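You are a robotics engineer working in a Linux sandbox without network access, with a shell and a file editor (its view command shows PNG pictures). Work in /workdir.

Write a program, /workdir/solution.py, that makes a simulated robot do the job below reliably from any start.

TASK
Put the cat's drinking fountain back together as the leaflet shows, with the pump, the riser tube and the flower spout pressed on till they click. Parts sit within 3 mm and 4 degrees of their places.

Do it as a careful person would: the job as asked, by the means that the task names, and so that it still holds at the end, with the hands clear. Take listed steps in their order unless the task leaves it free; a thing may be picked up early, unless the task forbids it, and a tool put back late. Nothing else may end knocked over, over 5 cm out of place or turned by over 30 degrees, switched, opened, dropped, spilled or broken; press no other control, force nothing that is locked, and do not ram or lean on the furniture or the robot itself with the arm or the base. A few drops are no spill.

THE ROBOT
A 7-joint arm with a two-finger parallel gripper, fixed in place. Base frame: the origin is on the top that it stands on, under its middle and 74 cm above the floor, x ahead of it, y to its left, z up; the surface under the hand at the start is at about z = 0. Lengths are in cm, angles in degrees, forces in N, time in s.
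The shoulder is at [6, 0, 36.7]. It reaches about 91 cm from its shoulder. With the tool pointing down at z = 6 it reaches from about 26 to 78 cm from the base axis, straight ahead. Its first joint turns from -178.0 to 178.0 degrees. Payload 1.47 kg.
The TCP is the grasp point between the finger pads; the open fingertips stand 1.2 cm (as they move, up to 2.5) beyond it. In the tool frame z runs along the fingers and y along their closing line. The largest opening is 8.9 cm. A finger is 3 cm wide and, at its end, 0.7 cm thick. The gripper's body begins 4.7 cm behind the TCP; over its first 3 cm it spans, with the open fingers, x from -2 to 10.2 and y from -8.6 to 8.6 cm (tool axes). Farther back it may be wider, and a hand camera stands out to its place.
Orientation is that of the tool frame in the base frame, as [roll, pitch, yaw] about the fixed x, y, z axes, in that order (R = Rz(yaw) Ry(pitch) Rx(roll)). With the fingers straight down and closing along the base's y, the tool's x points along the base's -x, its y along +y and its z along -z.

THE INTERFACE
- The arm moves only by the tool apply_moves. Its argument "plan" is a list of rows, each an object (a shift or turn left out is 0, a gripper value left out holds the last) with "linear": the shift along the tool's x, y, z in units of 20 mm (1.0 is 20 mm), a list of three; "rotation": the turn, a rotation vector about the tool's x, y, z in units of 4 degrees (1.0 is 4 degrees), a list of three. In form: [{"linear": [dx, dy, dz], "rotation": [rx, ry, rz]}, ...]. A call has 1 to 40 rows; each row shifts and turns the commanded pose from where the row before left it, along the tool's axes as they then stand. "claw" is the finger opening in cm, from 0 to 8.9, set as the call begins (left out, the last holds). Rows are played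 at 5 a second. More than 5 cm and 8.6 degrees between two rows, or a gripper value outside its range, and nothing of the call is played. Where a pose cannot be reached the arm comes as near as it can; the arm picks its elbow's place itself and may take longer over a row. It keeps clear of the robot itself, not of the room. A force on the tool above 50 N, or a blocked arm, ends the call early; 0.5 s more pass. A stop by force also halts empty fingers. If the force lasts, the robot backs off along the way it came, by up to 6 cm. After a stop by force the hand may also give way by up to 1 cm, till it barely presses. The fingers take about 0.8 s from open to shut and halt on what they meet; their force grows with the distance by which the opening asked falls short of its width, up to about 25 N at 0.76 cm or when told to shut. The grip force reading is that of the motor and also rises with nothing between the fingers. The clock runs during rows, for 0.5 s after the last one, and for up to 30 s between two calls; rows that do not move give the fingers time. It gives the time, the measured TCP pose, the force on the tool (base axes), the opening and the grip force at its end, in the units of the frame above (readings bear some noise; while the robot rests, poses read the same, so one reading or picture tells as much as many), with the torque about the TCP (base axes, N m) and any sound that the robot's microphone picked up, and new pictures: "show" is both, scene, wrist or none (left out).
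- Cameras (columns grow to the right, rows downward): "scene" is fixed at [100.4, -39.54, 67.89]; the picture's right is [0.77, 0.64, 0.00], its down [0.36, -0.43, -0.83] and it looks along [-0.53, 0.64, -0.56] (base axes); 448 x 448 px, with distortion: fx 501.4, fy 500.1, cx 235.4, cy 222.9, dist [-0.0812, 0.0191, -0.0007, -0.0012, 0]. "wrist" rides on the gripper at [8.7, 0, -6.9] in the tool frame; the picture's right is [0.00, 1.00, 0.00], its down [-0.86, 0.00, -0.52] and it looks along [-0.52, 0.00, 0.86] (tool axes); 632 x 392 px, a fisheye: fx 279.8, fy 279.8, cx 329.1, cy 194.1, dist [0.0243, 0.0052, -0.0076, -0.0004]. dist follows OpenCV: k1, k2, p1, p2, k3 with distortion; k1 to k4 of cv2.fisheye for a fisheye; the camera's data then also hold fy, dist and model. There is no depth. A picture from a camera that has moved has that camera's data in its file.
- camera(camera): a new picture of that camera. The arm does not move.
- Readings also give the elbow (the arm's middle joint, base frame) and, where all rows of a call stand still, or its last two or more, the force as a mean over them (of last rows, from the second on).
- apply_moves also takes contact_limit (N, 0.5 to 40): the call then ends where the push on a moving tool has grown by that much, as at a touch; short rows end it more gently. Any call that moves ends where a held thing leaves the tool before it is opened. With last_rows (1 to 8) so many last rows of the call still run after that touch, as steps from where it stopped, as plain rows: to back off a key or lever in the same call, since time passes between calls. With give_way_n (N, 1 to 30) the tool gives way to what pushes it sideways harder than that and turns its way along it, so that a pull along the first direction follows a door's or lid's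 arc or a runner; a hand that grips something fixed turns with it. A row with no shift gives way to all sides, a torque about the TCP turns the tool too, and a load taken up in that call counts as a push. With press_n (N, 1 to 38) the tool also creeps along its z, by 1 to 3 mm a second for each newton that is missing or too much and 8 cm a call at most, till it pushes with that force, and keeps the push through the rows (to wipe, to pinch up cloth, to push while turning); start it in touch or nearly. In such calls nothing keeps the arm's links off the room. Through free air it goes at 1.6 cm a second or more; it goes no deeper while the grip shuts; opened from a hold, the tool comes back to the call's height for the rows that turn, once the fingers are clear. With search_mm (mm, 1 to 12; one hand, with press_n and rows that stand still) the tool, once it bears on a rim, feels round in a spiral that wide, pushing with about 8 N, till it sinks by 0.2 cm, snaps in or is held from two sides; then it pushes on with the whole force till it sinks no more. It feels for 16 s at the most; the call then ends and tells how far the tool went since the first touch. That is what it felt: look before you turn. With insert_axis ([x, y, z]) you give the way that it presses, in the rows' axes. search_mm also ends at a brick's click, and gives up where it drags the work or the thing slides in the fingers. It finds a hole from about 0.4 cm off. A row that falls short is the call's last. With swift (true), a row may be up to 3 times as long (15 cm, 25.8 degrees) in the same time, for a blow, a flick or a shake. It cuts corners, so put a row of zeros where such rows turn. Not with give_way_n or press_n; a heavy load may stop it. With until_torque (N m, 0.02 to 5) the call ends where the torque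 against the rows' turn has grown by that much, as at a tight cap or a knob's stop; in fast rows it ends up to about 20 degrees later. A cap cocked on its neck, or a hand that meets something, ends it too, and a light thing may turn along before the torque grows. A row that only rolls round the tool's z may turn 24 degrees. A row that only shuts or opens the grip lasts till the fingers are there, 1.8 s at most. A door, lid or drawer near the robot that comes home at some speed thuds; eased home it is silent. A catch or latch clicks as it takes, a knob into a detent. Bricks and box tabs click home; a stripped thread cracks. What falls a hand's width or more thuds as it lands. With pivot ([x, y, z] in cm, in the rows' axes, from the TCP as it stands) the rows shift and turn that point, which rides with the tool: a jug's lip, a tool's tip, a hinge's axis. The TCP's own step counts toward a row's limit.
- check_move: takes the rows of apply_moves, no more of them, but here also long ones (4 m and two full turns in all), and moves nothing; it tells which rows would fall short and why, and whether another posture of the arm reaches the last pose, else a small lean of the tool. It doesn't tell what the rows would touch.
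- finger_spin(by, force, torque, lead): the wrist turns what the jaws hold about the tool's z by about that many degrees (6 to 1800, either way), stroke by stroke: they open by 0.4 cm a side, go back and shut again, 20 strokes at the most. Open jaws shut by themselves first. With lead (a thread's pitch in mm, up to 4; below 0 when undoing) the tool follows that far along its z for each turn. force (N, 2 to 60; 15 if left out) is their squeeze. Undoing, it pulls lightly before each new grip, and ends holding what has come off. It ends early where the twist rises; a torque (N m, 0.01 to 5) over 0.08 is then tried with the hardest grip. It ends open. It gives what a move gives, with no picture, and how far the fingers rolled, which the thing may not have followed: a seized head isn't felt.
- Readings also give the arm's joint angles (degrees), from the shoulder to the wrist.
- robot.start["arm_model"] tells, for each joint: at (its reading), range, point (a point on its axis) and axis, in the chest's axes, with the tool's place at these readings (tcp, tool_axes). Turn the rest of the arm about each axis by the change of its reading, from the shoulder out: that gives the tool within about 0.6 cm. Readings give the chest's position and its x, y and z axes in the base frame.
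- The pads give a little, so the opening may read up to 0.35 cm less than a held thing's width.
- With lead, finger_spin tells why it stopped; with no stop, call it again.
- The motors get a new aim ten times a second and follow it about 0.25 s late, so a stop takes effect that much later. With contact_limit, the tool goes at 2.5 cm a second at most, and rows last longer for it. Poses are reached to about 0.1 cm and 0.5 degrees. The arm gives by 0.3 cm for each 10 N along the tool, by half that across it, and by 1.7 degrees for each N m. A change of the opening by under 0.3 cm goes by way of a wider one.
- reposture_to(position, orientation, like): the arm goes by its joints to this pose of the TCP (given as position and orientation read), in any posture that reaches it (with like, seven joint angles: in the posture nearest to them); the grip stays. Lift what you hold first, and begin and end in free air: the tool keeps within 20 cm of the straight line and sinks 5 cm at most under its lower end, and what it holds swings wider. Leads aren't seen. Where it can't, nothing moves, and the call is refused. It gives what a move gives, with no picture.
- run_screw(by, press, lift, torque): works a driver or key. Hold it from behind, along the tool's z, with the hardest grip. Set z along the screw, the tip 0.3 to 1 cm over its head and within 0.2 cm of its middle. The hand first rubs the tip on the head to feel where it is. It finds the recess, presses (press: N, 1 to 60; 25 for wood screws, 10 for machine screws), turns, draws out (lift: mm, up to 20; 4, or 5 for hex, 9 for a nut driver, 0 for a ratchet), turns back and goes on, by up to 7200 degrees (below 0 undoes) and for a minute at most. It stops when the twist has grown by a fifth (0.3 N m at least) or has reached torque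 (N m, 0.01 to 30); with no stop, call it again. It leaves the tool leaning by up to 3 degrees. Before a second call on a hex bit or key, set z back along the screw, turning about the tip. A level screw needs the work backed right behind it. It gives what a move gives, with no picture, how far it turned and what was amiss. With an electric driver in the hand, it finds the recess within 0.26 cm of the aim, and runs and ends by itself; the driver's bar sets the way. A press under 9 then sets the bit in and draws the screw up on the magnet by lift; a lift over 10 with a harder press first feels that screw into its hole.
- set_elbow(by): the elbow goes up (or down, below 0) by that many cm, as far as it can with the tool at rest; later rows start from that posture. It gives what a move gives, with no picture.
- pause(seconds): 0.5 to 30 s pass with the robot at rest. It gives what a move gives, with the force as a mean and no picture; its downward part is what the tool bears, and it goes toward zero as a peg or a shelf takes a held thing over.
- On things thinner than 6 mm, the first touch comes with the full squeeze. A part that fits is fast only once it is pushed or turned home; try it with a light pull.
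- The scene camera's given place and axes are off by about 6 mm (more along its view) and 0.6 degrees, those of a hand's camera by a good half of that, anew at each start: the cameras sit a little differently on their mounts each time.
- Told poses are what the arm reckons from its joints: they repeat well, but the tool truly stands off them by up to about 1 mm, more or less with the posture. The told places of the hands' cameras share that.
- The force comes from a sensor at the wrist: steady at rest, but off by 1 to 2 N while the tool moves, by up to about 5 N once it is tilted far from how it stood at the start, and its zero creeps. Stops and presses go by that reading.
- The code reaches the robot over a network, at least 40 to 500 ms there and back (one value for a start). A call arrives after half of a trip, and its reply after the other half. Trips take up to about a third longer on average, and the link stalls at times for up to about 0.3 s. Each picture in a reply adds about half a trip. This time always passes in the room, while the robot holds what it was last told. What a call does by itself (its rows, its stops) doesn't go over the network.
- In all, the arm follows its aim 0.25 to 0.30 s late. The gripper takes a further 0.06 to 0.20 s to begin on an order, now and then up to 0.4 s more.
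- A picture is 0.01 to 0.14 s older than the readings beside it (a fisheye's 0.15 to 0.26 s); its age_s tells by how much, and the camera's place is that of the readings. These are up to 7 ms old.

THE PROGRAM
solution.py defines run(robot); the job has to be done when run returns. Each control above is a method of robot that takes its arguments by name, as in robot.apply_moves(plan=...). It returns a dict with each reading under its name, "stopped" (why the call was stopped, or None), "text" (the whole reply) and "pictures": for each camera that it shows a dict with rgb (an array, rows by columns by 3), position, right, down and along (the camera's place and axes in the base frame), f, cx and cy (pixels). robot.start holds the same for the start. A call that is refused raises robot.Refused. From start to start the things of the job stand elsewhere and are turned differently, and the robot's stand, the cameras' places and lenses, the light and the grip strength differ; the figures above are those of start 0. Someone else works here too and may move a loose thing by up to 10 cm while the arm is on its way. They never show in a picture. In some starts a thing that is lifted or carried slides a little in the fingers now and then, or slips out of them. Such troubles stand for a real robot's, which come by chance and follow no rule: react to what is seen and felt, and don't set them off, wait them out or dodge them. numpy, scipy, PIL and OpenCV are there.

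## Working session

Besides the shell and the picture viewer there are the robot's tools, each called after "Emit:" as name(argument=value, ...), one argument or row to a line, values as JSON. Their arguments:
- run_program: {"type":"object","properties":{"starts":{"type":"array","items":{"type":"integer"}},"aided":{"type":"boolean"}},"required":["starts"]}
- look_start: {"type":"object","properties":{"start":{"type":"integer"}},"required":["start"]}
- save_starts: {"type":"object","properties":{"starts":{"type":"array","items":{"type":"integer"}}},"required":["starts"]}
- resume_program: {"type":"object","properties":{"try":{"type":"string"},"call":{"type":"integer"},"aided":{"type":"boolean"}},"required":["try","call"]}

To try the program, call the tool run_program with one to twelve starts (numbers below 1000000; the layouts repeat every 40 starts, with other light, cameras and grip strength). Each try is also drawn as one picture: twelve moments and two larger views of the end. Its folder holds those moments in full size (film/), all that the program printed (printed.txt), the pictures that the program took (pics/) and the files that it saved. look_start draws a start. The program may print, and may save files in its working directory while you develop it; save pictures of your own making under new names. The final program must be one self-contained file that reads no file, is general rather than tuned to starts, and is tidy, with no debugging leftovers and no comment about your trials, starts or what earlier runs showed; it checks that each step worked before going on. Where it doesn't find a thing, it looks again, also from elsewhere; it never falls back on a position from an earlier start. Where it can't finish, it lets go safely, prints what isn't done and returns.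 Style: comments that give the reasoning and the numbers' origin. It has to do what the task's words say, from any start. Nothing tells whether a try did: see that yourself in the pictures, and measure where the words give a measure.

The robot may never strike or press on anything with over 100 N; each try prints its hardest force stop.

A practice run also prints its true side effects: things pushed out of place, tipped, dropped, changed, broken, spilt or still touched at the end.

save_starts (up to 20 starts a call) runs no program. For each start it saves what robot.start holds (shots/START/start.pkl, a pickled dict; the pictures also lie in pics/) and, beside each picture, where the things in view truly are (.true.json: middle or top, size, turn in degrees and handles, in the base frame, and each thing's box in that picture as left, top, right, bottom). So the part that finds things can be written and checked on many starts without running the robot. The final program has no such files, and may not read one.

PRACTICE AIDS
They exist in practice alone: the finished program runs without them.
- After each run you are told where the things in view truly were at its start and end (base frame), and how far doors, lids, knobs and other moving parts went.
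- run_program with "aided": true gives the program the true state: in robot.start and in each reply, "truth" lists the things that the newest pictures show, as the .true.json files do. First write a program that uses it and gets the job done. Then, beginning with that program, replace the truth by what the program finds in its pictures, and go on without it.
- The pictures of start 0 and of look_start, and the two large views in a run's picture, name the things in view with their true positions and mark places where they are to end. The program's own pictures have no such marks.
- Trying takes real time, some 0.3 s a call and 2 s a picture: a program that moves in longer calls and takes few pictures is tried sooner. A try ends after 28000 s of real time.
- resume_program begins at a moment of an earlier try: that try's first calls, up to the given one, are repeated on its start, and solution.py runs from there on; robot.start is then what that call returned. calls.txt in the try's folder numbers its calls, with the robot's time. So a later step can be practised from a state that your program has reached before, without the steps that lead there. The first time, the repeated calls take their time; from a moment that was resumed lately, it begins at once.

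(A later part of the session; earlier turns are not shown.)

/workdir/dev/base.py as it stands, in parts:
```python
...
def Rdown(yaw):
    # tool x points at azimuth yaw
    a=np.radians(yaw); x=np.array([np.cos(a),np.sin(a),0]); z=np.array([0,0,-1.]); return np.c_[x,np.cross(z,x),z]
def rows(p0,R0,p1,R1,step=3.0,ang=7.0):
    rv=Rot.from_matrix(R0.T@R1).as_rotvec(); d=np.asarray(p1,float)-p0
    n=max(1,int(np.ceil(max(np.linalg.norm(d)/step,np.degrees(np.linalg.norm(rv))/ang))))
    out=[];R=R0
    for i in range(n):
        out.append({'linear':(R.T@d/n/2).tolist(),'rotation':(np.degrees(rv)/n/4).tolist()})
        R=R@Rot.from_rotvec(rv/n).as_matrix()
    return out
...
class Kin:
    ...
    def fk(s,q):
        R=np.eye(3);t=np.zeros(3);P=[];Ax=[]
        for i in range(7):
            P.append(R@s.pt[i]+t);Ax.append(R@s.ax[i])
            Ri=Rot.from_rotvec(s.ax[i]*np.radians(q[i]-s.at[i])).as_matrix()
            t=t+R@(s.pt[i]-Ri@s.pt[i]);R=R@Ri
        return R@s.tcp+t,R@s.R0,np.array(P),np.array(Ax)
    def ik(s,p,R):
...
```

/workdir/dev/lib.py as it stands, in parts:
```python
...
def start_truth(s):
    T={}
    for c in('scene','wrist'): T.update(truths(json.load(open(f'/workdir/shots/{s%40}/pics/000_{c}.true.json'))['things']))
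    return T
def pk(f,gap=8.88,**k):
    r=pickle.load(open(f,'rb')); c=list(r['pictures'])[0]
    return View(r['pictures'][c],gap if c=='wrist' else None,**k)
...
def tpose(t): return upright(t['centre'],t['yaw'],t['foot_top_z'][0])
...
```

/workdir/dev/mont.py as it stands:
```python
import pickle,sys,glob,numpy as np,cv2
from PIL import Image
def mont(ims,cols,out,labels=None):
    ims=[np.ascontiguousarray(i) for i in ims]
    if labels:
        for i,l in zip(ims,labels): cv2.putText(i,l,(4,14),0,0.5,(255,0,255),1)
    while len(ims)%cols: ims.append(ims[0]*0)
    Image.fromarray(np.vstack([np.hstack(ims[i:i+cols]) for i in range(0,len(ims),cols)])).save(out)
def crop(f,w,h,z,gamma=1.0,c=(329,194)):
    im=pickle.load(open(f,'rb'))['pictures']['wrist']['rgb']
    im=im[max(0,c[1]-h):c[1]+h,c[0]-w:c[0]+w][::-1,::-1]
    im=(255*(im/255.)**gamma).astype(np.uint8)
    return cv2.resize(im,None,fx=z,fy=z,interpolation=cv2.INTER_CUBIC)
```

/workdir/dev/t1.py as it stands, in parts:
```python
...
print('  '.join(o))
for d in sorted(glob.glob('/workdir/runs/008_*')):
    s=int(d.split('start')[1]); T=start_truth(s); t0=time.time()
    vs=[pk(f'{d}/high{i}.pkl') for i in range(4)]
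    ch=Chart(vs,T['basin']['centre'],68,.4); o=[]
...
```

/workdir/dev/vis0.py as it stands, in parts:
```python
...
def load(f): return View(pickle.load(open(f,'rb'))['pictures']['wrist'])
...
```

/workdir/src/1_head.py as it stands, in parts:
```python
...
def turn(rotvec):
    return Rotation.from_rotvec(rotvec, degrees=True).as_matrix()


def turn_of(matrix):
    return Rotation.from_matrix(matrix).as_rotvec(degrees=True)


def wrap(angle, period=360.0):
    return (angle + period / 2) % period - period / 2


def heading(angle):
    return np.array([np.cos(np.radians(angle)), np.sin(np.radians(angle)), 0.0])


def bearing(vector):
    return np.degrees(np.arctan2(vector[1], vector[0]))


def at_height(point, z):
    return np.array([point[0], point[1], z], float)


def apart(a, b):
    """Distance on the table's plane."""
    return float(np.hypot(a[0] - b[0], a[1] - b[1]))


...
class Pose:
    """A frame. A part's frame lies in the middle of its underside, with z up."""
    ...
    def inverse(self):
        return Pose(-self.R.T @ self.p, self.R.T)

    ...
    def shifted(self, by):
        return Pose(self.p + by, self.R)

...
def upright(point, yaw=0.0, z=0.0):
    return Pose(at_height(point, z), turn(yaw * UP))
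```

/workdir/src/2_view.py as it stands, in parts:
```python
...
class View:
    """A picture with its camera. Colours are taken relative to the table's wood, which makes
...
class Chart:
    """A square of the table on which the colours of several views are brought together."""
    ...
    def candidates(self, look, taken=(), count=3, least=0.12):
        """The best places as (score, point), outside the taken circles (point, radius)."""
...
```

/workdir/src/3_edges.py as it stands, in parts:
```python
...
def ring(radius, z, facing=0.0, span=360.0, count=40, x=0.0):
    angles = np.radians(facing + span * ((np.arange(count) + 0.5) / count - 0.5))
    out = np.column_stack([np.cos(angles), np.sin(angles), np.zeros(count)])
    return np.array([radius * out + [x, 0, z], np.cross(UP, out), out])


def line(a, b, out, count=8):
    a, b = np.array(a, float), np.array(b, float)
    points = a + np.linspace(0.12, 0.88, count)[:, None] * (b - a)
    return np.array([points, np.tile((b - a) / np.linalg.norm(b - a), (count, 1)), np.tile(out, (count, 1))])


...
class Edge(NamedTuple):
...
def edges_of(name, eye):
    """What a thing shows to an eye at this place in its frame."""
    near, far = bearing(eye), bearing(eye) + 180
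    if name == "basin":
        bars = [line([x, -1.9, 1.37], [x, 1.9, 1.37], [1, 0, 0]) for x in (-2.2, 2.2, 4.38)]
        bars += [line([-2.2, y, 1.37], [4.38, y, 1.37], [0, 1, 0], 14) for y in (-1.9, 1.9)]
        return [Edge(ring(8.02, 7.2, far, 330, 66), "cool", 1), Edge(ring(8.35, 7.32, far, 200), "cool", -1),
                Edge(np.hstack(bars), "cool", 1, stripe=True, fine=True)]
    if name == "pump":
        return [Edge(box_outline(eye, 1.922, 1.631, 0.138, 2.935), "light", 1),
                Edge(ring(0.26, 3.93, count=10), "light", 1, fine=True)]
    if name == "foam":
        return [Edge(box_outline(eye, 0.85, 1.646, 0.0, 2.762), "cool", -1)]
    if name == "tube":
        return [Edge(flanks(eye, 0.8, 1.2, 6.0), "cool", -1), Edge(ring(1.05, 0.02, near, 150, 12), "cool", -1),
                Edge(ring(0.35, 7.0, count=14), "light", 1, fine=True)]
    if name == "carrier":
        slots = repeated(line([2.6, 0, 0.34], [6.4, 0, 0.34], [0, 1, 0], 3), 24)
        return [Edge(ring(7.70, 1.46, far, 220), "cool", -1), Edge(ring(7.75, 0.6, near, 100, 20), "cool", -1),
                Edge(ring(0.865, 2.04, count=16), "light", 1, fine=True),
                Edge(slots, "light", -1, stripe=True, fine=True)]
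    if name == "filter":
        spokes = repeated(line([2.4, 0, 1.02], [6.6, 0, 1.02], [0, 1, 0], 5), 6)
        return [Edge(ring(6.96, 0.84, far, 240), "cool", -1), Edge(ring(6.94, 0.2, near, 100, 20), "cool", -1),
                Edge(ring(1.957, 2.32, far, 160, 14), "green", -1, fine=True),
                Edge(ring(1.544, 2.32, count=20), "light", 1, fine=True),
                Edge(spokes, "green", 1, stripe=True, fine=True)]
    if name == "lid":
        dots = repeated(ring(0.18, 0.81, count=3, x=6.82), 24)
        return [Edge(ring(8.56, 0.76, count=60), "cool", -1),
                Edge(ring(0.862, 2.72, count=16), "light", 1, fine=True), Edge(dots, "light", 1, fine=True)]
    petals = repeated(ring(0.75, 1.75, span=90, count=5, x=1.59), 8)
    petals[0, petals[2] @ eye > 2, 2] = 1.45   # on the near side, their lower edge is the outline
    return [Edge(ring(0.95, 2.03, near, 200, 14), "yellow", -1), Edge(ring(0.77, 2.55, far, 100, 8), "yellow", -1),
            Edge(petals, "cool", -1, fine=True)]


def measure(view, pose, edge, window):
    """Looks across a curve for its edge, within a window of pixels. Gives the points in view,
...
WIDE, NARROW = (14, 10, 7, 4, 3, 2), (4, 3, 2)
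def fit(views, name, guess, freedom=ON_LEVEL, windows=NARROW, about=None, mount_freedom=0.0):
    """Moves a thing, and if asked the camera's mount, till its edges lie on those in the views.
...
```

View /workdir/view/a.png

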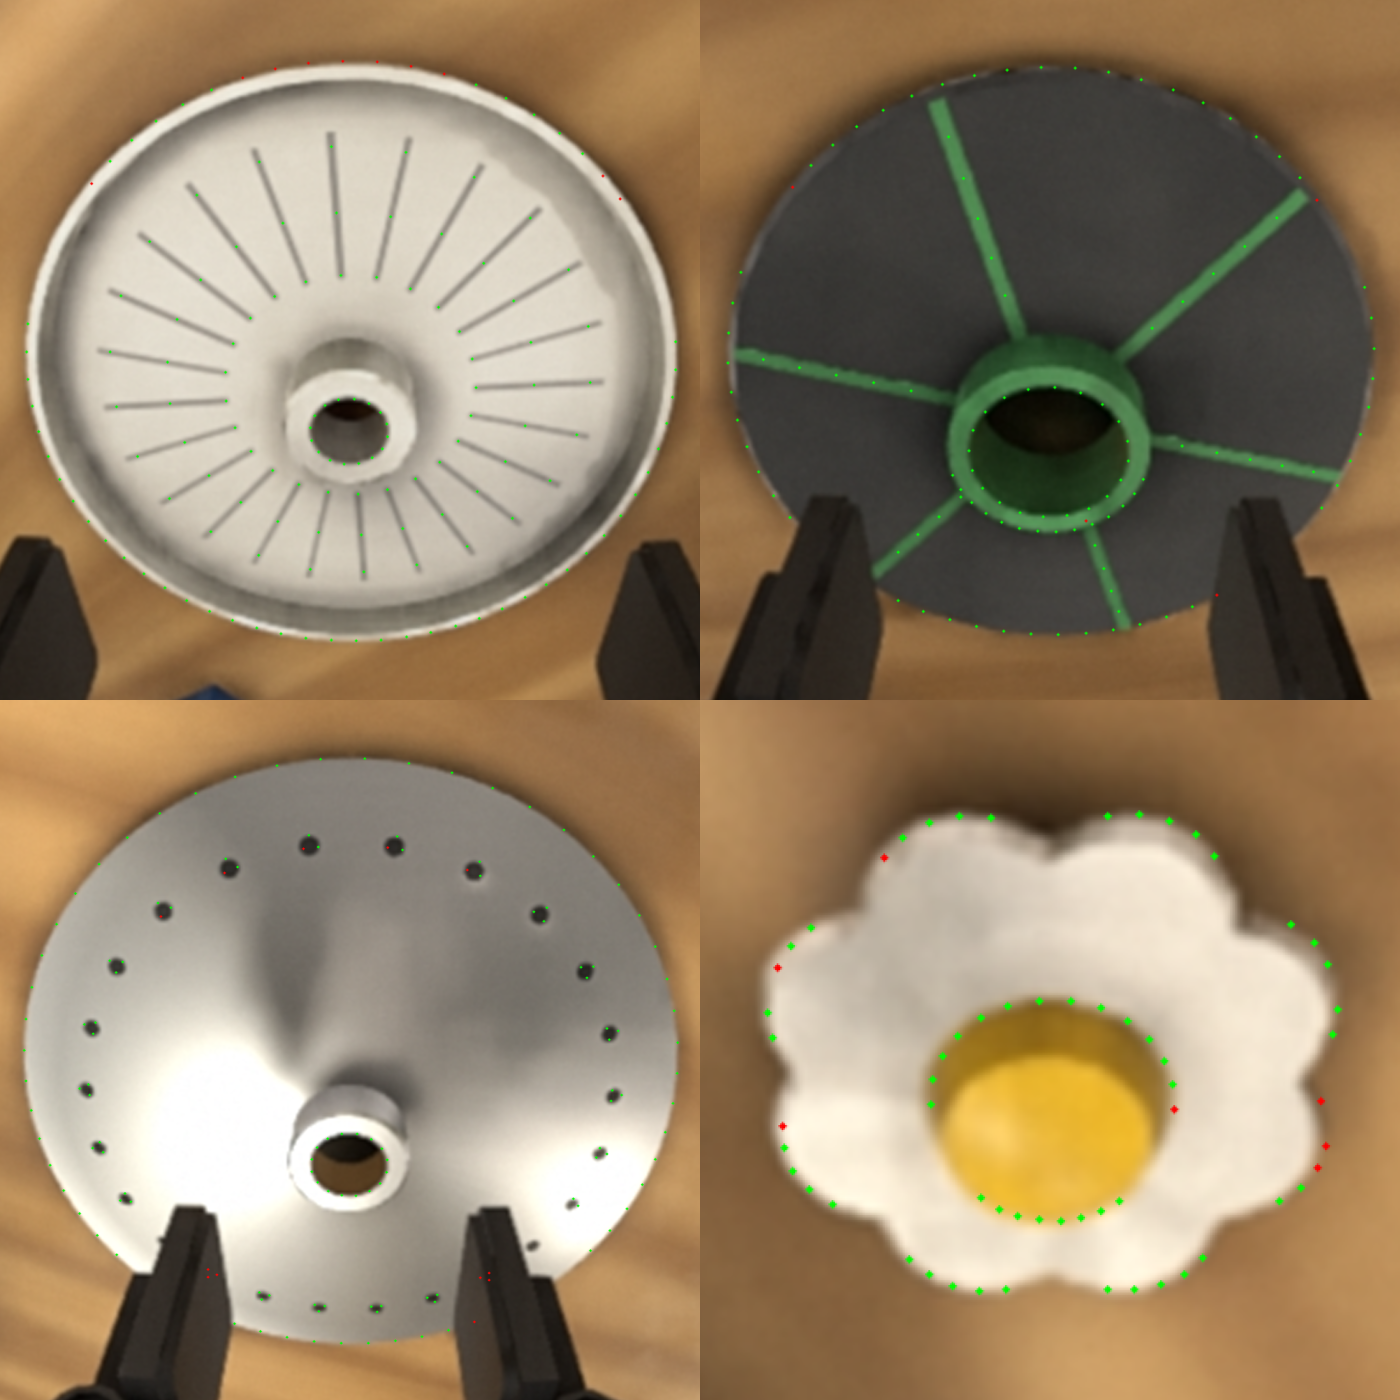

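```bash
cd /workdir && python3 - <<'EOF'
p='/workdir/src/3_edges.py'; s=open(p).read()
s=s.replace('''Edge(ring(7.70, 1.46, far, 220), "cool", -1), Edge(ring(7.75, 0.6, near, 100, 20), "cool", -1),
                Edge(ring(0.865, 2.04''','''Edge(ring(7.70, 1.47, count=60), "cool", -1),
                Edge(ring(0.865, 2.02''')
s=s.replace("ring(6.94, 0.2, near, 100, 20)","ring(6.98, 0.42, near, 100, 20)").replace("x=6.82","x=6.79").replace("ring(0.18, 0.81","ring(0.18, 0.83").replace("ring(8.56, 0.76","ring(8.57, 0.76")
s+='''

# The turn after which a thing looks the same again, and the step in which its turn is sought.
PERIODS = {"basin": (360, 8), "pump": (180, 20), "foam": (180, 20), "tube": (1, 1),
           "carrier": (15, 3), "filter": (60, 5), "lid": (15, 2.5), "flower": (45, 15)}


def locate(views, name, point, z=0.0):
    """The fit of an upright thing that stands within about a centimetre of the point."""
    period, step = PERIODS[name]
    windows = WIDE
    if name not in ("pump", "foam"):   # round things can be centred before their turn is known
        point, windows = fit(views, name, upright(point, 0, z), (3, 3, 0, 0, 0, 0), WIDE[:3]).pose.p, NARROW
    fits = [fit(views, name, upright(point, yaw, z), windows=windows) for yaw in np.arange(0, period, step)]
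    return fit(views, name, max(fits, key=lambda found: found.support).pose)
'''
open(p,'w').write(s)
EOF
cat > dev/t5.py <<'EOF'
from lib import *
SH=[]
for d in sorted(glob.glob('/workdir/runs/008_*')):
    s=int(d.split('start')[1]); T=start_truth(s); t0=time.time()
    H=[pk(f'{d}/high{i}.pkl') for i in range(4)]; L=[pk(f'{d}/low{i}.pkl') for i in range(4)]
    tp=tpose(T['basin'])
    f=fit(H,'basin',upright(tp.p+[1.5,-1,0]),(3,3,0,0,0,0),(20,14,10,7,5,5),mount_freedom=.4)
    f=fit(H+L,'basin',f.pose,(3,3,0,0,0,0),(10,7,5,5),mount_freedom=.4)
    f=locate(L,'basin',f.pose.p)
    f=fit(H+L,'basin',f.pose,windows=(3,2,2,2),mount_freedom=.4)
    print(s,f.pose.p-tp.p,'%.1f'%wrap(f.pose.yaw-tp.yaw),'%.2f'%f.support,f.mount,'single',np.array([fit([v],'basin',f.pose).pose.p[:2]-f.pose.p[:2] for v in L]).ravel(),'%.1fs'%(time.time()-t0))
    row=[]
    for k in range(3):
        A=[];b=[];S=[]
        for v in H+L:
            e=edges_of('basin',f.pose.inverse().of(v.camera.p))[k]
            P,sl,off,st=measure(v,f.pose,e,2); r=P-f.pose.p; r[:,2]=0; r/=np.linalg.norm(r,axis=1)[:,None]
            A.append(np.c_[(sl*r).sum(1),sl[:,2]]); b.append(off); S.append(st)
        A=np.vstack(A);b=np.concatenate(b);S=np.concatenate(S);x=np.zeros(2)
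        for s in (1,.5,.5,.3,.3): w=(S>2)/(1+((b-A@x)/s)**2)**2; x=np.linalg.solve(A.T*w@A+np.eye(len(x))*5,A.T*w@b)
        row+=list(x)+[np.median(abs(b))]
    SH.append(row)
print(np.round(np.mean(SH,0),3).tolist(),np.round(np.std(SH,0),3).tolist())
EOF
cd dev && python3 t5.py
```

```text
0 [0.11 0.01 0.  ] -0.4 0.98 [ 0.09 -0.3  -0.11  0.31 -0.16 -0.08] single [ 0.   -0.    0.    0.01 -0.01  0.   -0.   -0.  ] 1.2s
1 [0.01 0.05 0.  ] 0.2 0.98 [ 0.07 -0.16 -0.28  0.1  -0.24 -0.14] single [ 0.    0.03 -0.01 -0.02  0.    0.01 -0.   -0.02] 1.2s
11 [ 0.05 -0.06  0.  ] 0.2 0.97 [-0.23  0.03 -0.33  0.18  0.06  0.08] single [-0.05 -0.07  0.01  0.01  0.01 -0.02  0.    0.03] 1.3s
12 [0.05 0.06 0.  ] -0.2 0.99 [ 0.38  0.38  0.08 -0.02  0.3   0.15] single [ 0.01  0.   -0.01  0.   -0.01  0.   -0.01 -0.02] 1.2s
2 [-0.08  0.05  0.  ] -0.0 0.99 [-0.    0.29 -0.29 -0.22  0.18  0.08] single [-0.   -0.03  0.02  0.    0.02  0.01 -0.02  0.01] 1.1s
3 [-0.01  0.05  0.  ] 0.4 0.99 [-0.09  0.13  0.35 -0.63  0.16  0.16] single [ 0.01 -0.   -0.    0.01  0.02 -0.01 -0.    0.  ] 1.1s
4 [-0.09 -0.03  0.  ] 0.4 0.96 [ 0.   -0.23  0.17 -0.36  0.17  0.17] single [ 0.03  0.02 -0.    0.03  0.01  0.03 -0.01 -0.  ] 1.1s
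5 [ 0.02 -0.04  0.  ] -0.6 0.99 [-0.08  0.34  0.24 -0.39  0.14  0.13] single [ 0.01  0.    0.01  0.02 -0.01  0.    0.   -0.02] 1.2s
6 [0.05 0.06 0.  ] -0.8 0.97 [ 0.2   0.42  0.28 -0.36  0.03 -0.01] single [ 0.02 -0.05 -0.02  0.02 -0.02 -0.02 -0.03 -0.03] 1.2s
7 [-0.04 -0.02  0.  ] 0.5 0.99 [ 0.1  -0.47 -0.31 -0.29  0.22  0.15] single [ 0.02  0.03 -0.02 -0.01  0.01 -0.02  0.   -0.01] 1.2s
8 [-0.02 -0.06  0.  ] 0.4 0.99 [ 0.   -0.15  0.3   0.32 -0.02  0.02] single [ 0.03  0.02 -0.01  0.    0.    0.   -0.01 -0.02] 1.2s
9 [-0.06  0.07  0.  ] -0.1 0.98 [ 0.25 -0.3  -0.29 -0.02  0.16 -0.01] single [-0.01  0.   -0.   -0.02  0.03  0.01 -0.02  0.01] 1.2s
[-0.014, 0.028, 0.316, 0.091, -0.11, 0.332, 0.006, -0.008, 0.194] [0.002, 0.007, 0.038, 0.017, 0.015, 0.037, 0.002, 0.01, 0.053]
```

```bash
cd /workdir && sed -i 's/ring(8.35, 7.32, far, 200)/ring(8.45, 7.2, far, 200)/; s/ring(8.02, 7.2, far, 330, 66)/ring(8.0, 7.22, far, 330, 66)/' src/3_edges.py && cd dev && python3 t5.py | cut -c1-150 && cat > t6.py <<'EOF'
from lib import *
M={}
for d in sorted(glob.glob('/workdir/runs/008_*')):
    s=int(d.split('start')[1]); T=start_truth(s); t0=time.time()
    H=[pk(f'{d}/high{i}.pkl') for i in range(4)]; L=[pk(f'{d}/low{i}.pkl') for i in range(4)]
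    f=fit(H+L,'basin',tpose(T['basin']),windows=WIDE+(2,),mount_freedom=.4); M[s]=f.mount
    ch=Chart(H,T['basin']['centre'],68,.4); o=[]
    for n in list(LOOKS)[1:]:
        r=[]
        for a,p in ch.candidates(LOOKS[n],[(f.pose.p,9)],count=3,least=.1):
            g=locate(H,n,p); e=apart(g.pose.p,T[n]['centre']); r.append('%s%.2f/%.2f'%('*' if e<.5 else '~' if e<3 else '',a,g.support))
        o.append(n[:4]+' '+' '.join(r))
    print(s,' | '.join(o),'%.1fs'%(time.time()-t0))
pickle.dump(M,open('mounts.pkl','wb'))
EOF
python3 t6.py
```

```text
0 [0.12 0.   0.  ] -0.5 0.99 [ 0.08 -0.32 -0.09  0.27 -0.14 -0.05] single [-0.01 -0.   -0.    0.02 -0.02  0.01 -0.01  0.  ] 1.2s
1 [0.02 0.06 0.  ] 0.1 1.00 [ 0.08 -0.15 -0.26  0.12 -0.27 -0.13] single [-0.    0.01 -0.02 -0.03 -0.    0.01 -0.01 -0.02] 1.3s
11 [ 0.05 -0.07  0.  ] 0.1 0.98 [-0.21  0.02 -0.3   0.16  0.05  0.06] single [-0.03 -0.05  0.02  0.01  0.01 -0.01  0.    0.05] 1.3s
12 [0.06 0.07 0.  ] -0.1 0.99 [ 0.38  0.39  0.11 -0.02  0.29  0.18] single [ 0.01  0.   -0.01 -0.   -0.01 -0.   -0.02 -0.03] 1.2s
2 [-0.08  0.05  0.  ] 0.1 0.99 [-0.    0.3  -0.27 -0.2   0.18  0.07] single [-0.   -0.03  0.01  0.    0.02  0.02 -0.02  0.01] 1.3s
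3 [-0.01  0.04  0.  ] 0.3 0.99 [-0.09  0.13  0.38 -0.63  0.15  0.17] single [ 0.02 -0.   -0.    0.01  0.02 -0.01  0.    0.01] 1.4s
4 [-0.1  -0.06  0.  ] 0.3 0.94 [-0.   -0.24  0.18 -0.38  0.17  0.18] single [ 0.03  0.03  0.    0.06  0.02  0.05 -0.01  0.01] 1.3s
5 [ 0.01 -0.04  0.  ] -0.6 1.00 [-0.08  0.34  0.26 -0.4   0.15  0.1 ] single [ 0.02  0.    0.01  0.01 -0.01 -0.    0.01 -0.02] 1.2s
6 [0.07 0.08 0.  ] -0.6 0.97 [ 0.22  0.42  0.28 -0.37 -0.01 -0.02] single [ 0.01 -0.07 -0.03  0.   -0.03 -0.04 -0.04 -0.04] 1.1s
7 [-0.04 -0.02  0.  ] 0.5 0.99 [ 0.11 -0.46 -0.29 -0.29  0.21  0.13] single [ 0.01  0.02 -0.04 -0.01  0.01 -0.01  0.01 -0.01] 1.1s
8 [-0.03 -0.07  0.  ] 0.5 0.99 [ 0.   -0.16  0.32  0.3  -0.01 -0.01] single [ 0.04  0.03 -0.01  0.01  0.01  0.01 -0.01 -0.02] 1.2s
9 [-0.06  0.07  0.  ] -0.2 0.98 [ 0.26 -0.3  -0.27 -0.01  0.15 -0.  ] single [-0.01 -0.   -0.01 -0.03  0.02  0.   -0.02  0.  ] 1.2s
[-0.01, 0.015, 0.282, 0.01, -0.015, 0.198, 0.004, 0.003, 0.178] [0.004, 0.015, 0.044, 0.011, 0.01, 0.049, 0.004, 0.016, 0.054]
0 pump *1.00/0.97 0.98/0.44 0.97/0.55 | foam *0.95/0.96 | tube *0.98/0.98 0.54/0.23 0.54/0.19 | carr *0.80/0.90 0.60/0.15 0.51/0.11 | filt *0.80/0.96 0.39/0.11 *0.29/0.96 | lid *0.97/0.99 0.59/0.21 0.53/0.34 | flow *0.88/0.98 3.7s
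1 pump *0.81/0.89 0.78/0.36 0.77/0.32 | foam *0.94/0.97 | tube *0.75/0.97 0.64/0.21 0.54/0.18 | carr *0.66/0.74 0.52/0.09 0.52/0.14 | filt *0.74/0.87 0.21/0.13 0.20/0.08 | lid *0.95/0.92 0.59/0.39 0.59/0.11 | flow *0.90/0.77 3.8s
11 pump *0.99/0.89 0.99/0.53 0.97/0.30 | foam *0.91/1.00 | tube *0.94/0.82 0.55/0.25 0.53/0.09 | carr *0.81/0.81 0.57/0.21 0.56/0.09 | filt *0.82/0.93 *0.30/0.94 0.30/0.12 | lid *0.98/0.98 0.61/0.20 0.60/0.09 | flow *0.93/0.95 3.8s
12 pump *1.00/0.94 0.80/0.13 0.79/0.24 | foam *0.93/1.00 | tube *0.92/0.95 0.55/0.13 0.54/0.20 | carr *0.78/0.83 0.55/0.15 0.51/0.15 | filt *0.84/0.99 *0.30/0.99 0.27/0.11 | lid *0.95/1.00 0.58/0.21 0.56/0.36 | flow *0.97/1.00 3.8s
2 pump *0.99/0.96 0.90/0.33 0.82/0.69 | foam *0.93/0.88 | tube *0.96/0.93 0.66/0.29 0.57/0.28 | carr *0.81/0.82 0.56/0.15 0.54/0.07 | filt *0.79/0.90 *0.29/0.90 0.24/0.11 | lid *0.97/0.97 0.59/0.06 0.57/0.24 | flow *0.88/0.92 4.0s
3 pump *0.99/0.97 0.89/0.21 0.81/0.42 | foam *0.98/0.98 | tube *0.98/0.96 0.64/0.34 0.53/0.12 | carr *0.71/0.82 0.57/0.16 0.54/0.15 | filt *0.82/0.96 *0.35/0.96 0.28/0.11 | lid *0.93/1.00 0.59/0.15 0.58/0.22 | flow *0.96/0.98 3.9s
4 pump *0.99/0.98 0.83/0.20 0.81/0.79 | foam *0.93/1.00 | tube *0.96/0.97 0.65/0.49 0.61/0.27 | carr *0.77/0.82 0.62/0.17 0.50/0.18 | filt *0.83/0.96 0.40/0.10 *0.29/0.96 | lid *0.93/0.97 0.62/0.19 0.59/0.38 | flow *0.95/0.98 3.7s
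5 pump *0.98/0.89 0.86/0.21 0.78/0.17 | foam *0.91/1.00 | tube *0.97/0.95 0.61/0.36 0.60/0.33 | carr *0.70/0.77 0.57/0.14 0.50/0.18 | filt *0.80/0.97 *0.23/0.97 *0.14/0.97 | lid *0.91/0.99 0.59/0.18 0.55/0.42 | flow *0.90/0.96 3.7s
6 pump *0.99/0.89 0.82/0.41 0.80/0.28 | foam *0.97/1.00 | tube *0.99/0.97 0.54/0.27 0.54/0.18 | carr *0.83/0.90 0.54/0.12 0.51/0.16 | filt *0.87/0.94 *0.28/0.94 0.18/0.18 | lid *0.96/1.00 0.55/0.19 0.52/0.39 | flow *0.98/0.99 3.8s
7 pump *0.99/0.96 0.86/0.22 0.74/0.27 | foam *0.94/0.98 | tube *0.95/1.00 0.70/0.34 0.52/0.23 | carr ~0.70/0.44 0.52/0.12 0.51/0.19 | filt *0.89/1.00 0.25/0.15 ~0.25/0.18 | lid *0.91/0.99 0.57/0.44 0.54/0.20 | flow *0.93/0.99 3.9s
8 pump *0.98/0.96 0.95/0.42 0.94/0.38 | foam *0.96/1.00 | tube *0.96/0.93 0.55/0.20 0.55/0.25 | carr *0.87/0.98 0.54/0.17 0.52/0.16 | filt *0.86/1.00 0.47/0.24 0.29/0.16 | lid *0.97/1.00 0.56/0.24 0.47/0.24 | flow *0.84/1.00 3.9s
9 pump *1.00/0.95 0.94/0.45 0.90/0.37 | foam *0.91/0.96 | tube *0.98/0.89 0.55/0.13 0.54/0.34 | carr *0.81/0.81 0.55/0.17 0.51/0.14 | filt *0.85/0.98 *0.31/0.98 0.23/0.19 | lid *0.97/1.00 0.57/0.22 0.51/0.33 | flow *0.97/0.86 3.8s
```

```bash
cd /workdir/dev && python3 -c "
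import pickle,numpy as np
from base import *
np.set_printoptions(precision=2,suppress=True,linewidth=200)
d=pickle.load(open('/workdir/shots/0/start.pkl','rb')); print(d.keys()); print(d['arm_model'])
K=Kin(d)
p,R,P,A=K.fk(np.zeros(7)); print(p,R,P,A,sep='\n')
for r in (20,30,50,70):
  print(r,K.ik(np.array([6+r,0,4.]),Rdown(0)))
print(set((tuple(np.ravel(pickle.load(open(f'/workdir/shots/{s}/start.pkl','rb'))['arm_model']['range']))) for s in range(40)))
print([pickle.load(open(f'/workdir/shots/{s}/start.pkl','rb'))['chest position'] for s in range(0,40,4)])
"; grep -n "heard\|stopped" -r /workdir/runs/007_start10/printed.txt | cut -c1-330 | head -12; head -20 /workdir/runs/007_start10/calls.txt | cut -c1-200
```

```text
dict_keys(['stopped', 'text', 't', 'position', 'orientation', 'contact_force', 'torque', 'finger_gap', 'grasp_force', 'joint angles', 'elbow', 'chest position', 'chest axes', 'pictures', 'arm_model'])
{'at': [71.12, -24.12, -40.48, 131.76, -16.66, 67.89, -140.38], 'range': [[-175.0, 175.0], [-116.0, 118.0], [-175.0, 175.0], [-3.0, 181.0], [-175.0, 175.0], [-95.0, 178.0], [-175.0, 175.0]], 'point': [[6.0, 0.0, 0.0], [6.0, 0.0, 0.0], [2.13, -11.33, 26.74], [6.53, -8.99, 28.38], [34.54, 11.32, 22.38], [34.54, 11.32, 22.38], [40.4, 16.17, 12.68]], 'axis': [[0.0, 0.0, 1.0], [-0.9462, 0.3235, 0.0], [-0.1322, -0.3867, 0.9127], [-0.528, 0.8067, 0.2653], [0.7138, 0.5909, -0.376], [-0.6378, 0.7702, -0.0003], [0.0005, 0.0, -1.0]], 'slides': [False, False, False, False, False, False, False], 'tcp': [40.41, 16.17, -2.3], 'tool_axes': [[-1.0, -0.0001, -0.0005], [-0.0001, 1.0, 0.0], [0.0005, 0.0, -1.0]]}
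[ -4.11   0.01 124.94]
[[-1.  0.  0.]
 [-0. -1.  0.]
 [ 0.  0.  1.]]
[[  5.99   0.01  36.7 ]
 [  5.99   0.01  36.7 ]
 [  5.99   0.01  66.  ]
 [ 11.24   0.01  66.01]
 [  3.49   0.01 100.26]
 [  3.49   0.01 100.26]
 [ -4.11   0.01 109.96]]
[[ 0.  0.  1.]
 [-0.  1.  0.]
 [-0. -0.  1.]
 [-0.  1. -0.]
 [-0.  0.  1.]
 [-0.  1. -0.]
 [ 0.  0.  1.]]
20 (array([ -0.03,  14.33,   0.  , 178.3 ,   0.01, -12.63,  -0.04]), np.float64(0.0014855615897370646))
30 (array([ -0.03,  18.46,   0.  , 160.86,  -0.03,   0.68,  -0.  ]), np.float64(0.006579520650548438))
50 (array([ -0.02,  36.71,   0.  , 119.95,  -0.01,  23.34,  -0.01]), np.float64(0.005320178323328689))
70 (array([-0.01, 71.79,  0.  , 51.28, -0.  , 56.93, -0.01]), np.float64(0.002329032136423883))
{(np.float64(-175.0), np.float64(175.0), np.float64(-116.0), np.float64(118.0), np.float64(-175.0), np.float64(175.0), np.float64(-3.0), np.float64(181.0), np.float64(-175.0), np.float64(175.0), np.float64(-95.0), np.float64(178.0), np.float64(-175.0), np.float64(175.0))}
[[-0.01, 0.01, 36.7], [-0.01, -0.01, 36.69], [-0.01, -0.0, 36.72], [0.0, 0.0, 36.72], [0.01, 0.01, 36.7], [0.0, -0.0, 36.7], [0.01, 0.0, 36.71], [-0.01, -0.01, 36.71], [-0.01, 0.01, 36.71], [0.01, -0.01, 36.69]]
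17:touch      29.5 [47.05, 8.54, 4.09] dp [-0.05  0.04 -0.  ] da [ 0.1  0.  -0. ] F [0.5, 0.3, -3.0] gap 3.4 24.5 ['heard: snap', "stopped in row 13: the force on the tool changed by as much as was asked; the commanded pose now lies on the row's line, as far along as the tool got"]
29:claw       41.4 [47.15, 8.52, 3.88] dp [ 0.05  0.02 -0.01] da [ 0.1 -0.1  0. ] F [0.1, 0.4, 0.2] gap 4.2 0.0 ['mean force: [0.02, 0.29, 0.17]', 'heard: pop']
47:touch      66.3 [50.09, 6.0, 4.65] dp [ 0.    0.01 -0.  ] da [ 0.1  0.  -0. ] F [0.7, -0.4, -0.2] gap 3.4 9.8 ["stopped in row 23: the force on the tool changed by as much as was asked; the commanded pose now lies on the row's line, as far along as the tool got"]
72:touch      94.3 [47.09, 8.49, 9.61] dp [-0.01 -0.01 -0.  ] da [-0.1 -0.2  0.2] F [0.1, -0.2, -0.9] gap 1.56 24.2 ['heard: snap, snap', "stopped in row 14: the force on the tool changed by as much as was asked; the commanded pose now lies on the row's line, as far along as the tool got"]
77:press      98.9 [47.21, 8.5, 9.59] dp [0.11 0.   0.  ] da [-0.  -0.3  0.2] F [-4.3, -1.0, 13.1] gap 1.56 25.1 ['mean force: [-4.95, -1.24, 13.15]', 'heard: pop']
104:touch      132.5 [47.15, 8.51, 13.06] dp [ 0.05  0.01 -0.  ] da [ 0.1 -0.2  0. ] F [-0.1, 0.3, 0.4] gap 0.0 18.0 ["stopped in row 14: the force on the tool changed by as much as was asked; the commanded pose now lies on the row's line, as far along as the tool got"]
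126:touch      169.8 [47.14, 8.53, 7.15] dp [ 0.04  0.03 -0.  ] da [-0.   0.1  0.1] F [-0.4, 0.1, 0.5] gap 3.8 24.6 ['heard: snap', "stopped in row 14: the force on the tool changed by as much as was asked; the commanded pose now lies on the row's line, as far along as the tool got"]
147:touch      197.6 [47.16, 8.53, 10.96] dp [ 0.06  0.03 -0.  ] da [-0. -0.  0.] F [0.2, -0.1, -0.3] gap 2.75 24.5 ["stopped in row 32: the force on the tool changed by as much as was asked; the commanded pose now lies on the row's line, as far along as the tool got"]
172:touch      225.0 [47.12, 8.49, 13.0] dp [ 0.02 -0.01 -0.  ] da [-0.3  0.   0. ] F [0.0, -1.5, -1.7] gap 4.48 24.8 ['heard: snap', "stopped in row 14: the force on the tool changed by as much as was asked; the commanded pose now lies on the row's line, as far along as the tool got"]
175:press      227.4 [47.35, 8.55, 13.0] dp [0.25 0.05 0.  ] da [-0.1 -0.3  0. ] F [-1.6, -1.3, 7.6] gap 4.48 24.9 ['mean force: [-1.99, -1.23, 7.54]', 'heard: pop']
1 3.4 s reposture_to
2 5.0 s apply_moves
3 7.9 s apply_moves
4 9.3 s apply_moves
5 9.4 s camera
6 10.7 s apply_moves
7 10.8 s camera
8 12.5 s apply_moves
9 12.6 s camera
10 13.7 s apply_moves
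11 13.8 s camera
12 14.0 s camera
13 15.7 s apply_moves
14 20.1 s apply_moves
15 22.4 s apply_moves
16 23.3 s apply_moves
17 24.2 s apply_moves
18 25.1 s apply_moves
19 25.9 s apply_moves
20 26.0 s camera
```

```bash
cd /workdir/runs/007_start10 && ls pics | head -8; cat pics/$(ls pics | grep wrist.json | head -1); du -sh . ; df -h /workdir | tail -1; python3 -c "
import pickle
r=pickle.load(open('pump_lift.pkl','rb')); print({k:(v if k!='pictures' else {a:b for a,b in v['wrist'].items() if a!='rgb'}) for k,v in r.items()})" | cut -c1-1500; tail -22 printed.txt | cut -c1-300
```

```text
000_scene.json
000_scene.png
000_wrist.json
000_wrist.png
006_wrist.json
006_wrist.png
009_wrist.json
009_wrist.png
{"position": [22.16, 31.64, 39.12], "right": [-0.0012, 1.0, 0.0007], "down": [0.856, 0.0007, 0.5169], "along": [0.5169, 0.0013, -0.856], "f": 279.8, "cx": 329.1, "cy": 194.1, "fy": 279.8, "dist": [0.0243, 0.0052, -0.0076, -0.0004], "model": "fisheye", "age_s": 0.224}55M	.
/dev/vda        252G  1.8G   80G   3% /
{'stopped': None, 'text': 'taken', 'taken': '', 'truth': [{'name': 'fountain basin', 'centre': [47.1, 8.5, 3.6], 'size': [17.0, 17.0, 7.2], 'yaw': -40.0, 'tilt': 0, 'foot_top_z': [0.0, 7.2]}, {'name': 'foam block', 'centre': [61.9, 13.4, 1.4], 'size': [1.8, 3.4, 2.8], 'yaw': 131.0, 'tilt': 0, 'foot_top_z': [0.0, 2.8]}, {'name': 'filter carrier', 'centre': [66.6, 27.3, 1.0], 'size': [15.5, 15.5, 2.0], 'yaw': -127.0, 'tilt': 0, 'foot_top_z': [0.0, 2.0]}, {'name': 'carbon filter', 'centre': [19.9, -21.8, 1.2], 'size': [14.0, 14.0, 2.3], 'yaw': -161.0, 'tilt': 0, 'foot_top_z': [0.0, 2.3]}, {'name': 'steel drinking lid', 'centre': [42.4, -14.8, 1.4], 'size': [17.2, 17.2, 2.7], 'yaw': -135.0, 'tilt': 0, 'foot_top_z': [0.0, 2.7]}, {'name': 'cordless pump', 'centre': [47.2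, 35.9, 5.0], 'size': [4.0, 3.4, 3.9], 'yaw': -87.0, 'tilt': 0, 'foot_top_z': [3.0, 6.9]}, {'name': 'riser tube', 'centre': [38.1, 20.9, 3.5], 'size': [2.2, 2.1, 7.0], 'yaw': -21.0, 'tilt': 0, 'foot_top_z': [0.0, 7.0]}, {'name': 'flower spout', 'centre': [57.9, -2.3, 1.4], 'size': [4.5, 4.5, 2.7], 'yaw': -147.0, 'tilt': 0, 'foot_top_z': [0.0, 2.7]}], 'pictures': {'position': array([46.91, 44.44, 13.43]), 'right': array([ 0.9993,  0.038 , -0.0018]), 'down': array([ 0.0334, -0.855 ,  0.5176]), 'along': array([ 0.0182, -0.5173, -0.8556]), 'f': 279.8, 'cx': 329.1, 'cy': 194.1, 'fy': 279.8, 'dist': array([ 0.0243,  0.0052, -0.0076, -0.0004]), 'model': 'fisheye', 'age_s': 0.218}}
fine0      217.8 [47.11, 8.46, 14.68] dp [ 0.01 -0.04  0.  ] da [-0.   0.1  0. ] F [0.0, -0.1, 0.1] gap 4.48 24.4 []
fine       218.7 [47.13, 8.48, 14.72] dp [ 0.04 -0.05  0.04] da [0. 0. 0.] F [0.1, -0.1, 0.1] gap 4.48 24.8 []
fine       219.5 [47.13, 8.48, 14.72] dp [ 0.06 -0.07  0.07] da [0. 0. 0.] F [0.1, -0.1, 0.2] gap 4.48 25.1 []
fine       220.4 [47.05, 8.53, 14.62] dp [ 0.01 -0.03  0.  ] da [-0.   0.1  0. ] F [0.2, 0.0, 0.2] gap 4.48 25.1 []
fine       221.2 [47.13, 8.46, 14.7] dp [ 0.05 -0.08  0.04] da [0. 0. 0.] F [0.1, 0.0, 0.0] gap 4.48 24.5 []
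   TRUTH spout ([47.2, 8.5, 12.9], -145.0, 1, [11.5, 14.3])
touch      225.0 [47.12, 8.49, 13.0] dp [ 0.02 -0.01 -0.  ] da [-0.3  0.   0. ] F [0.0, -1.5, -1.7] gap 4.48 24.8 ['heard: snap', "stopped in row 14: the force on the tool changed by as much as was asked; the commanded pose now lies on the row's line, as far along as the tool got"]
   dz 9.82
   TRUTH spout ([47.2, 8.5, 11.2], -145.0, 0, [9.8, 12.5])
press      227.4 [47.35, 8.55, 13.0] dp [0.25 0.05 0.  ] da [-0.1 -0.3  0. ] F [-1.6, -1.3, 7.6] gap 4.48 24.9 ['mean force: [-1.99, -1.23, 7.54]', 'heard: pop']
   dz 9.82
press      229.7 [47.41, 8.58, 12.97] dp [0.31 0.08 0.  ] da [-0.2 -0.5  0. ] F [-4.6, -1.9, 15.2] gap 4.48 24.7 ['mean force: [-3.7, -1.84, 13.8]']
   dz 9.790000000000001
press      231.9 [47.41, 8.63, 12.92] dp [0.31 0.13 0.  ] da [ 0.1 -0.5  0. ] F [-4.7, -1.8, 19.0] gap 4.48 25.2 ['mean force: [-5.07, -1.74, 19.23]']
   dz 9.74
press      234.2 [47.56, 8.65, 12.28] dp [0.46 0.15 0.  ] da [ 0.2 -0.7  0. ] F [-4.2, -2.0, 22.2] gap 4.48 24.6 ['mean force: [-5.24, -1.74, 22.13]']
   dz 9.1
go         235.0 [47.56, 8.65, 12.27] dp [ 0.46  0.15 -0.01] da [ 0.2 -0.7  0. ] F [-4.2, -1.9, 22.1] gap 4.48 24.4 ['mean force: [-4.19, -1.95, 22.13]']
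claw       237.3 [47.53, 8.68, 12.3] dp [0.43 0.18 0.02] da [ 0.2 -0.6  0. ] F [-0.1, -0.1, -0.1] gap 5.11 0.0 ['mean force: [-0.2, -0.11, 0.1]']
go         238.5 [47.07, 8.5, 17.17] dp [-0.03  0.   -1.11] da [-0.1 -0.  -0.1] F [0.1, -0.1, 0.0] gap 5.11 0.1 []
   TRUTH spout ([47.2, 8.5, 11.2], -145.0, 0, [9.8, 12.5])
go         240.1 [47.08, 8.5, 25.24] dp [-0.02  0.   -1.04] da [ 0.  -0.1  0. ] F [-0.1, 0.2, 0.1] gap 5.11 0.1 []
```

```bash
cd /workdir && cat > src/4_arm.py <<'EOF'


# ---------------------------------------------------------------- the arm

SHOULDER = np.array([6.0, 0.0, 36.7])
UPPER_ARM, FOREARM = 29.77, 35.12        # from the arm model
WRIST_BACK, WRIST_ASIDE = 24.68, 7.6     # the wrist's middle, from the TCP
MOST_SPIN = 140                          # the last joint ends at 175; the rest is left for the elbow's swing


def azimuth(point):
    return bearing(point - SHOULDER)


def tool_axes(yaw, pitch=0.0):
    """Fingers down with the camera toward the yaw, then swung toward it about the closing line."""
    return turn(yaw * UP) @ np.diag([1.0, -1.0, -1.0]) @ turn([0, pitch, 0])


def tool_yaw(tool):
    return bearing(tool.R[:, 1]) + 90


def spin_of(tool):
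    """The tool's yaw against the arm's direction, which the last joint has to make."""
    return wrap(tool_yaw(tool) - azimuth(tool.p))


def backed(tool, distance):
    return tool.shifted(-distance * tool.R[:, 2])


def wrist_of(tool):
    """The wrist's middle as seen from the shoulder, with the elbow up."""
    along, out = tool.R[:, 2], heading(azimuth(tool.p))
    aside = out - along * (out @ along)
    return tool.p - WRIST_BACK * along - WRIST_ASIDE * aside / np.linalg.norm(aside) - SHOULDER


def in_reach(tool):
    return 14.5 < np.linalg.norm(wrist_of(tool)) < UPPER_ARM + FOREARM - 0.4 and abs(spin_of(tool)) <= MOST_SPIN


def route(start, end, height, dip=0.0):
    """Poses up to a height, round the arm's base and down. A dip cuts the arc toward the base."""
    def polar(tool):
        return np.array([azimuth(tool.p), apart(tool.p, SHOULDER), spin_of(tool)])

    first, last = polar(start), polar(end)
    leans = [turn(-tool_yaw(tool) * UP) @ tool.R for tool in (start, end)]
    swing = turn_of(leans[0].T @ leans[1])
    size = max(apart(start.p, end.p) / 2.5, abs(last[0] + last[2] - first[0] - first[2]) / 7.5,
               np.linalg.norm(swing) / 5, 1)
    poses = []
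    for t in np.linspace(0, 1, int(np.ceil(size)) + 1):
        angle, radius, spin = first + t * (last - first)
        radius = max(radius - dip * np.sin(np.pi * t), min(first[1], last[1], 28))
        poses.append(Pose(at_height(SHOULDER + radius * heading(angle), height),
                          turn((angle + spin) * UP) @ leans[0] @ turn(t * swing)))
    return poses + [end]


def between(start, poses, step, angle=8.0):
    """The poses with enough between them that no step is longer than asked."""
    filled = []
    for end in poses:
        shift, swing = end.p - start.p, turn_of(start.R.T @ end.R)
        count = int(np.ceil(max(np.linalg.norm(shift) / step, np.linalg.norm(swing) / angle) - 1e-6))
        filled += [Pose(start.p + shift * k / count, start.R @ turn(swing * k / count)) for k in range(1, count + 1)]
        start = end
    return filled


def rows_of(start, poses):
    steps = [a.inverse() @ b for a, b in zip([start] + poses, poses)]
    return [{"linear": (step.p / 2).tolist(), "rotation": (turn_of(step.R) / 4).tolist()} for step in steps]


class Arm:
    """Rows add to the commanded pose, not to the measured one, so both are kept."""

    def __init__(self, robot):
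        self.robot = robot
        self.clicks = 0    # clicks heard, less the pops of something coming loose again
        self._read(robot.start)
        self.aim = self.pose

    def _read(self, reply):
        angles = Rotation.from_euler("xyz", reply["orientation"], degrees=True)
        self.pose = Pose(np.array(reply["position"], float), angles.as_matrix())
        self.gap, self.joints = reply["finger_gap"], reply["joint angles"]
        self.force = np.array(reply["contact_force"], float)
        self.stopped = reply["stopped"]
        heard = " ".join(row for row in reply["text"].split("\n") if row.startswith("heard"))
        self.clicks += heard.count("snap") - heard.count("pop")

    def follow(self, poses, step=3.0, **options):
        """Goes through the poses; tells whether it came to the last one."""
        poses = between(self.aim, poses, step) or [self.aim]
        while poses:
            batch, poses = poses[:40], poses[40:]
            start = self.aim
            self._read(self.robot.apply_moves(plan=rows_of(start, batch), **options))
            self.aim = batch[-1]
            if self.stopped:
                # The command stays on its way, as far along as the tool got.
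                self.aim = min([start] + between(start, batch, 0.02, 0.2), key=self._miss)
            if self._miss(self.aim) > 0.7:
                self.aim = self.pose
                return False
            if self.stopped:
                return False
        return True

    def _miss(self, pose):
        """How far the tool is from a pose; a degree counts as the 0.2 cm by which it moves the camera."""
        return np.linalg.norm(pose.p - self.pose.p) + 0.2 * np.linalg.norm(turn_of(pose.R.T @ self.pose.R))

    def move(self, pose, step=3.0, **options):
        return self.follow([pose], step, **options)

    def can(self, poses):
        poses = between(self.aim, poses, 12, 30)
        return not self.robot.check_move(plan=rows_of(self.aim, poses))["would fall short"]

    def grip(self, opening):
        self._read(self.robot.apply_moves(plan=[{}], claw=round(float(opening), 2)))

    def raise_elbow(self):
        """Turns let the elbow swing aside, which uses up the last joint's range."""
        if abs(self.joints[2]) > 20:
            self._read(self.robot.set_elbow(by=30))

    def reposture(self, tool):
        """Goes to a pose with the fingers down, in the posture that has the elbow straight up."""
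        wrist = wrist_of(tool)
        span = np.linalg.norm(wrist)

        def angle(a, b, opposite):
            return np.degrees(np.arccos(np.clip((a * a + b * b - opposite ** 2) / (2 * a * b), -1, 1)))

        # At zero, the upper arm leans 10.2 degrees forward and the forearm 12.7 back.
        shoulder = np.degrees(np.arccos(wrist[2] / span)) - angle(UPPER_ARM, span, FOREARM) - 10.2
        elbow = 202.9 - angle(UPPER_ARM, FOREARM, span)
        like = [azimuth(tool.p), shoulder, 0, elbow, 0, 180 - shoulder - elbow, -spin_of(tool)]
        angles = Rotation.from_matrix(tool.R).as_euler("xyz", degrees=True)
        self._read(self.robot.reposture_to(position=tool.p.tolist(), orientation=angles.tolist(),
                                           like=[float(joint) for joint in like]))
        self.aim = self.pose if self.stopped else tool

    def picture(self, camera="wrist"):
        return self.robot.camera(camera=camera)["pictures"][camera]
EOF
cd dev && python3 -c "
from lib import *
for s in range(0,40,5):
    d=pickle.load(open(f'/workdir/shots/{s}/start.pkl','rb')); v=View(d['pictures']['wrist'],8.88)
    t=Pose(np.array(d['position']),Rotation.from_euler('xyz',d['orientation'],degrees=True).as_matrix())
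    m=t.inverse()@v.told; print(m.p,turn_of(CAMERA_MOUNT.R.T@m.R),v.focal,v.centre,v.dist.tolist())
print(tool_axes(0,30))
"; grep -rh "would fall\|fall short" /workdir/runs/00[24]*/printed.txt | head -5 | cut -c1-400
```

```text
[ 8.65 -0.01 -6.93] [ 0.    0.   -0.04] [279.8 279.8] [329.1 194.1] [0.0243, 0.0052, -0.0076, -0.0004]
[ 8.63 -0.02 -6.94] [ 0.01 -0.01  0.07] [279.8 279.8] [329.1 194.1] [0.0243, 0.0052, -0.0076, -0.0004]
[ 8.69 -0.   -6.96] [0.1  0.02 0.05] [279.8 279.8] [329.1 194.1] [0.0243, 0.0052, -0.0076, -0.0004]
[ 8.68  0.05 -6.92] [ 0.05  0.   -0.02] [279.8 279.8] [329.1 194.1] [0.0243, 0.0052, -0.0076, -0.0004]
[ 8.67  0.05 -6.93] [ 0.1  -0.05 -0.01] [279.8 279.8] [329.1 194.1] [0.0243, 0.0052, -0.0076, -0.0004]
[ 8.69  0.05 -6.97] [ 0.07 -0.07 -0.02] [279.8 279.8] [329.1 194.1] [0.0243, 0.0052, -0.0076, -0.0004]
[ 8.7   0.08 -6.95] [ 0.12 -0.01 -0.11] [279.8 279.8] [329.1 194.1] [0.0243, 0.0052, -0.0076, -0.0004]
[ 8.68 -0.03 -6.95] [0.07 0.02 0.05] [279.8 279.8] [329.1 194.1] [0.0243, 0.0052, -0.0076, -0.0004]
[[ 0.87  0.    0.5 ]
 [ 0.   -1.    0.  ]
 [ 0.5   0.   -0.87]]
```

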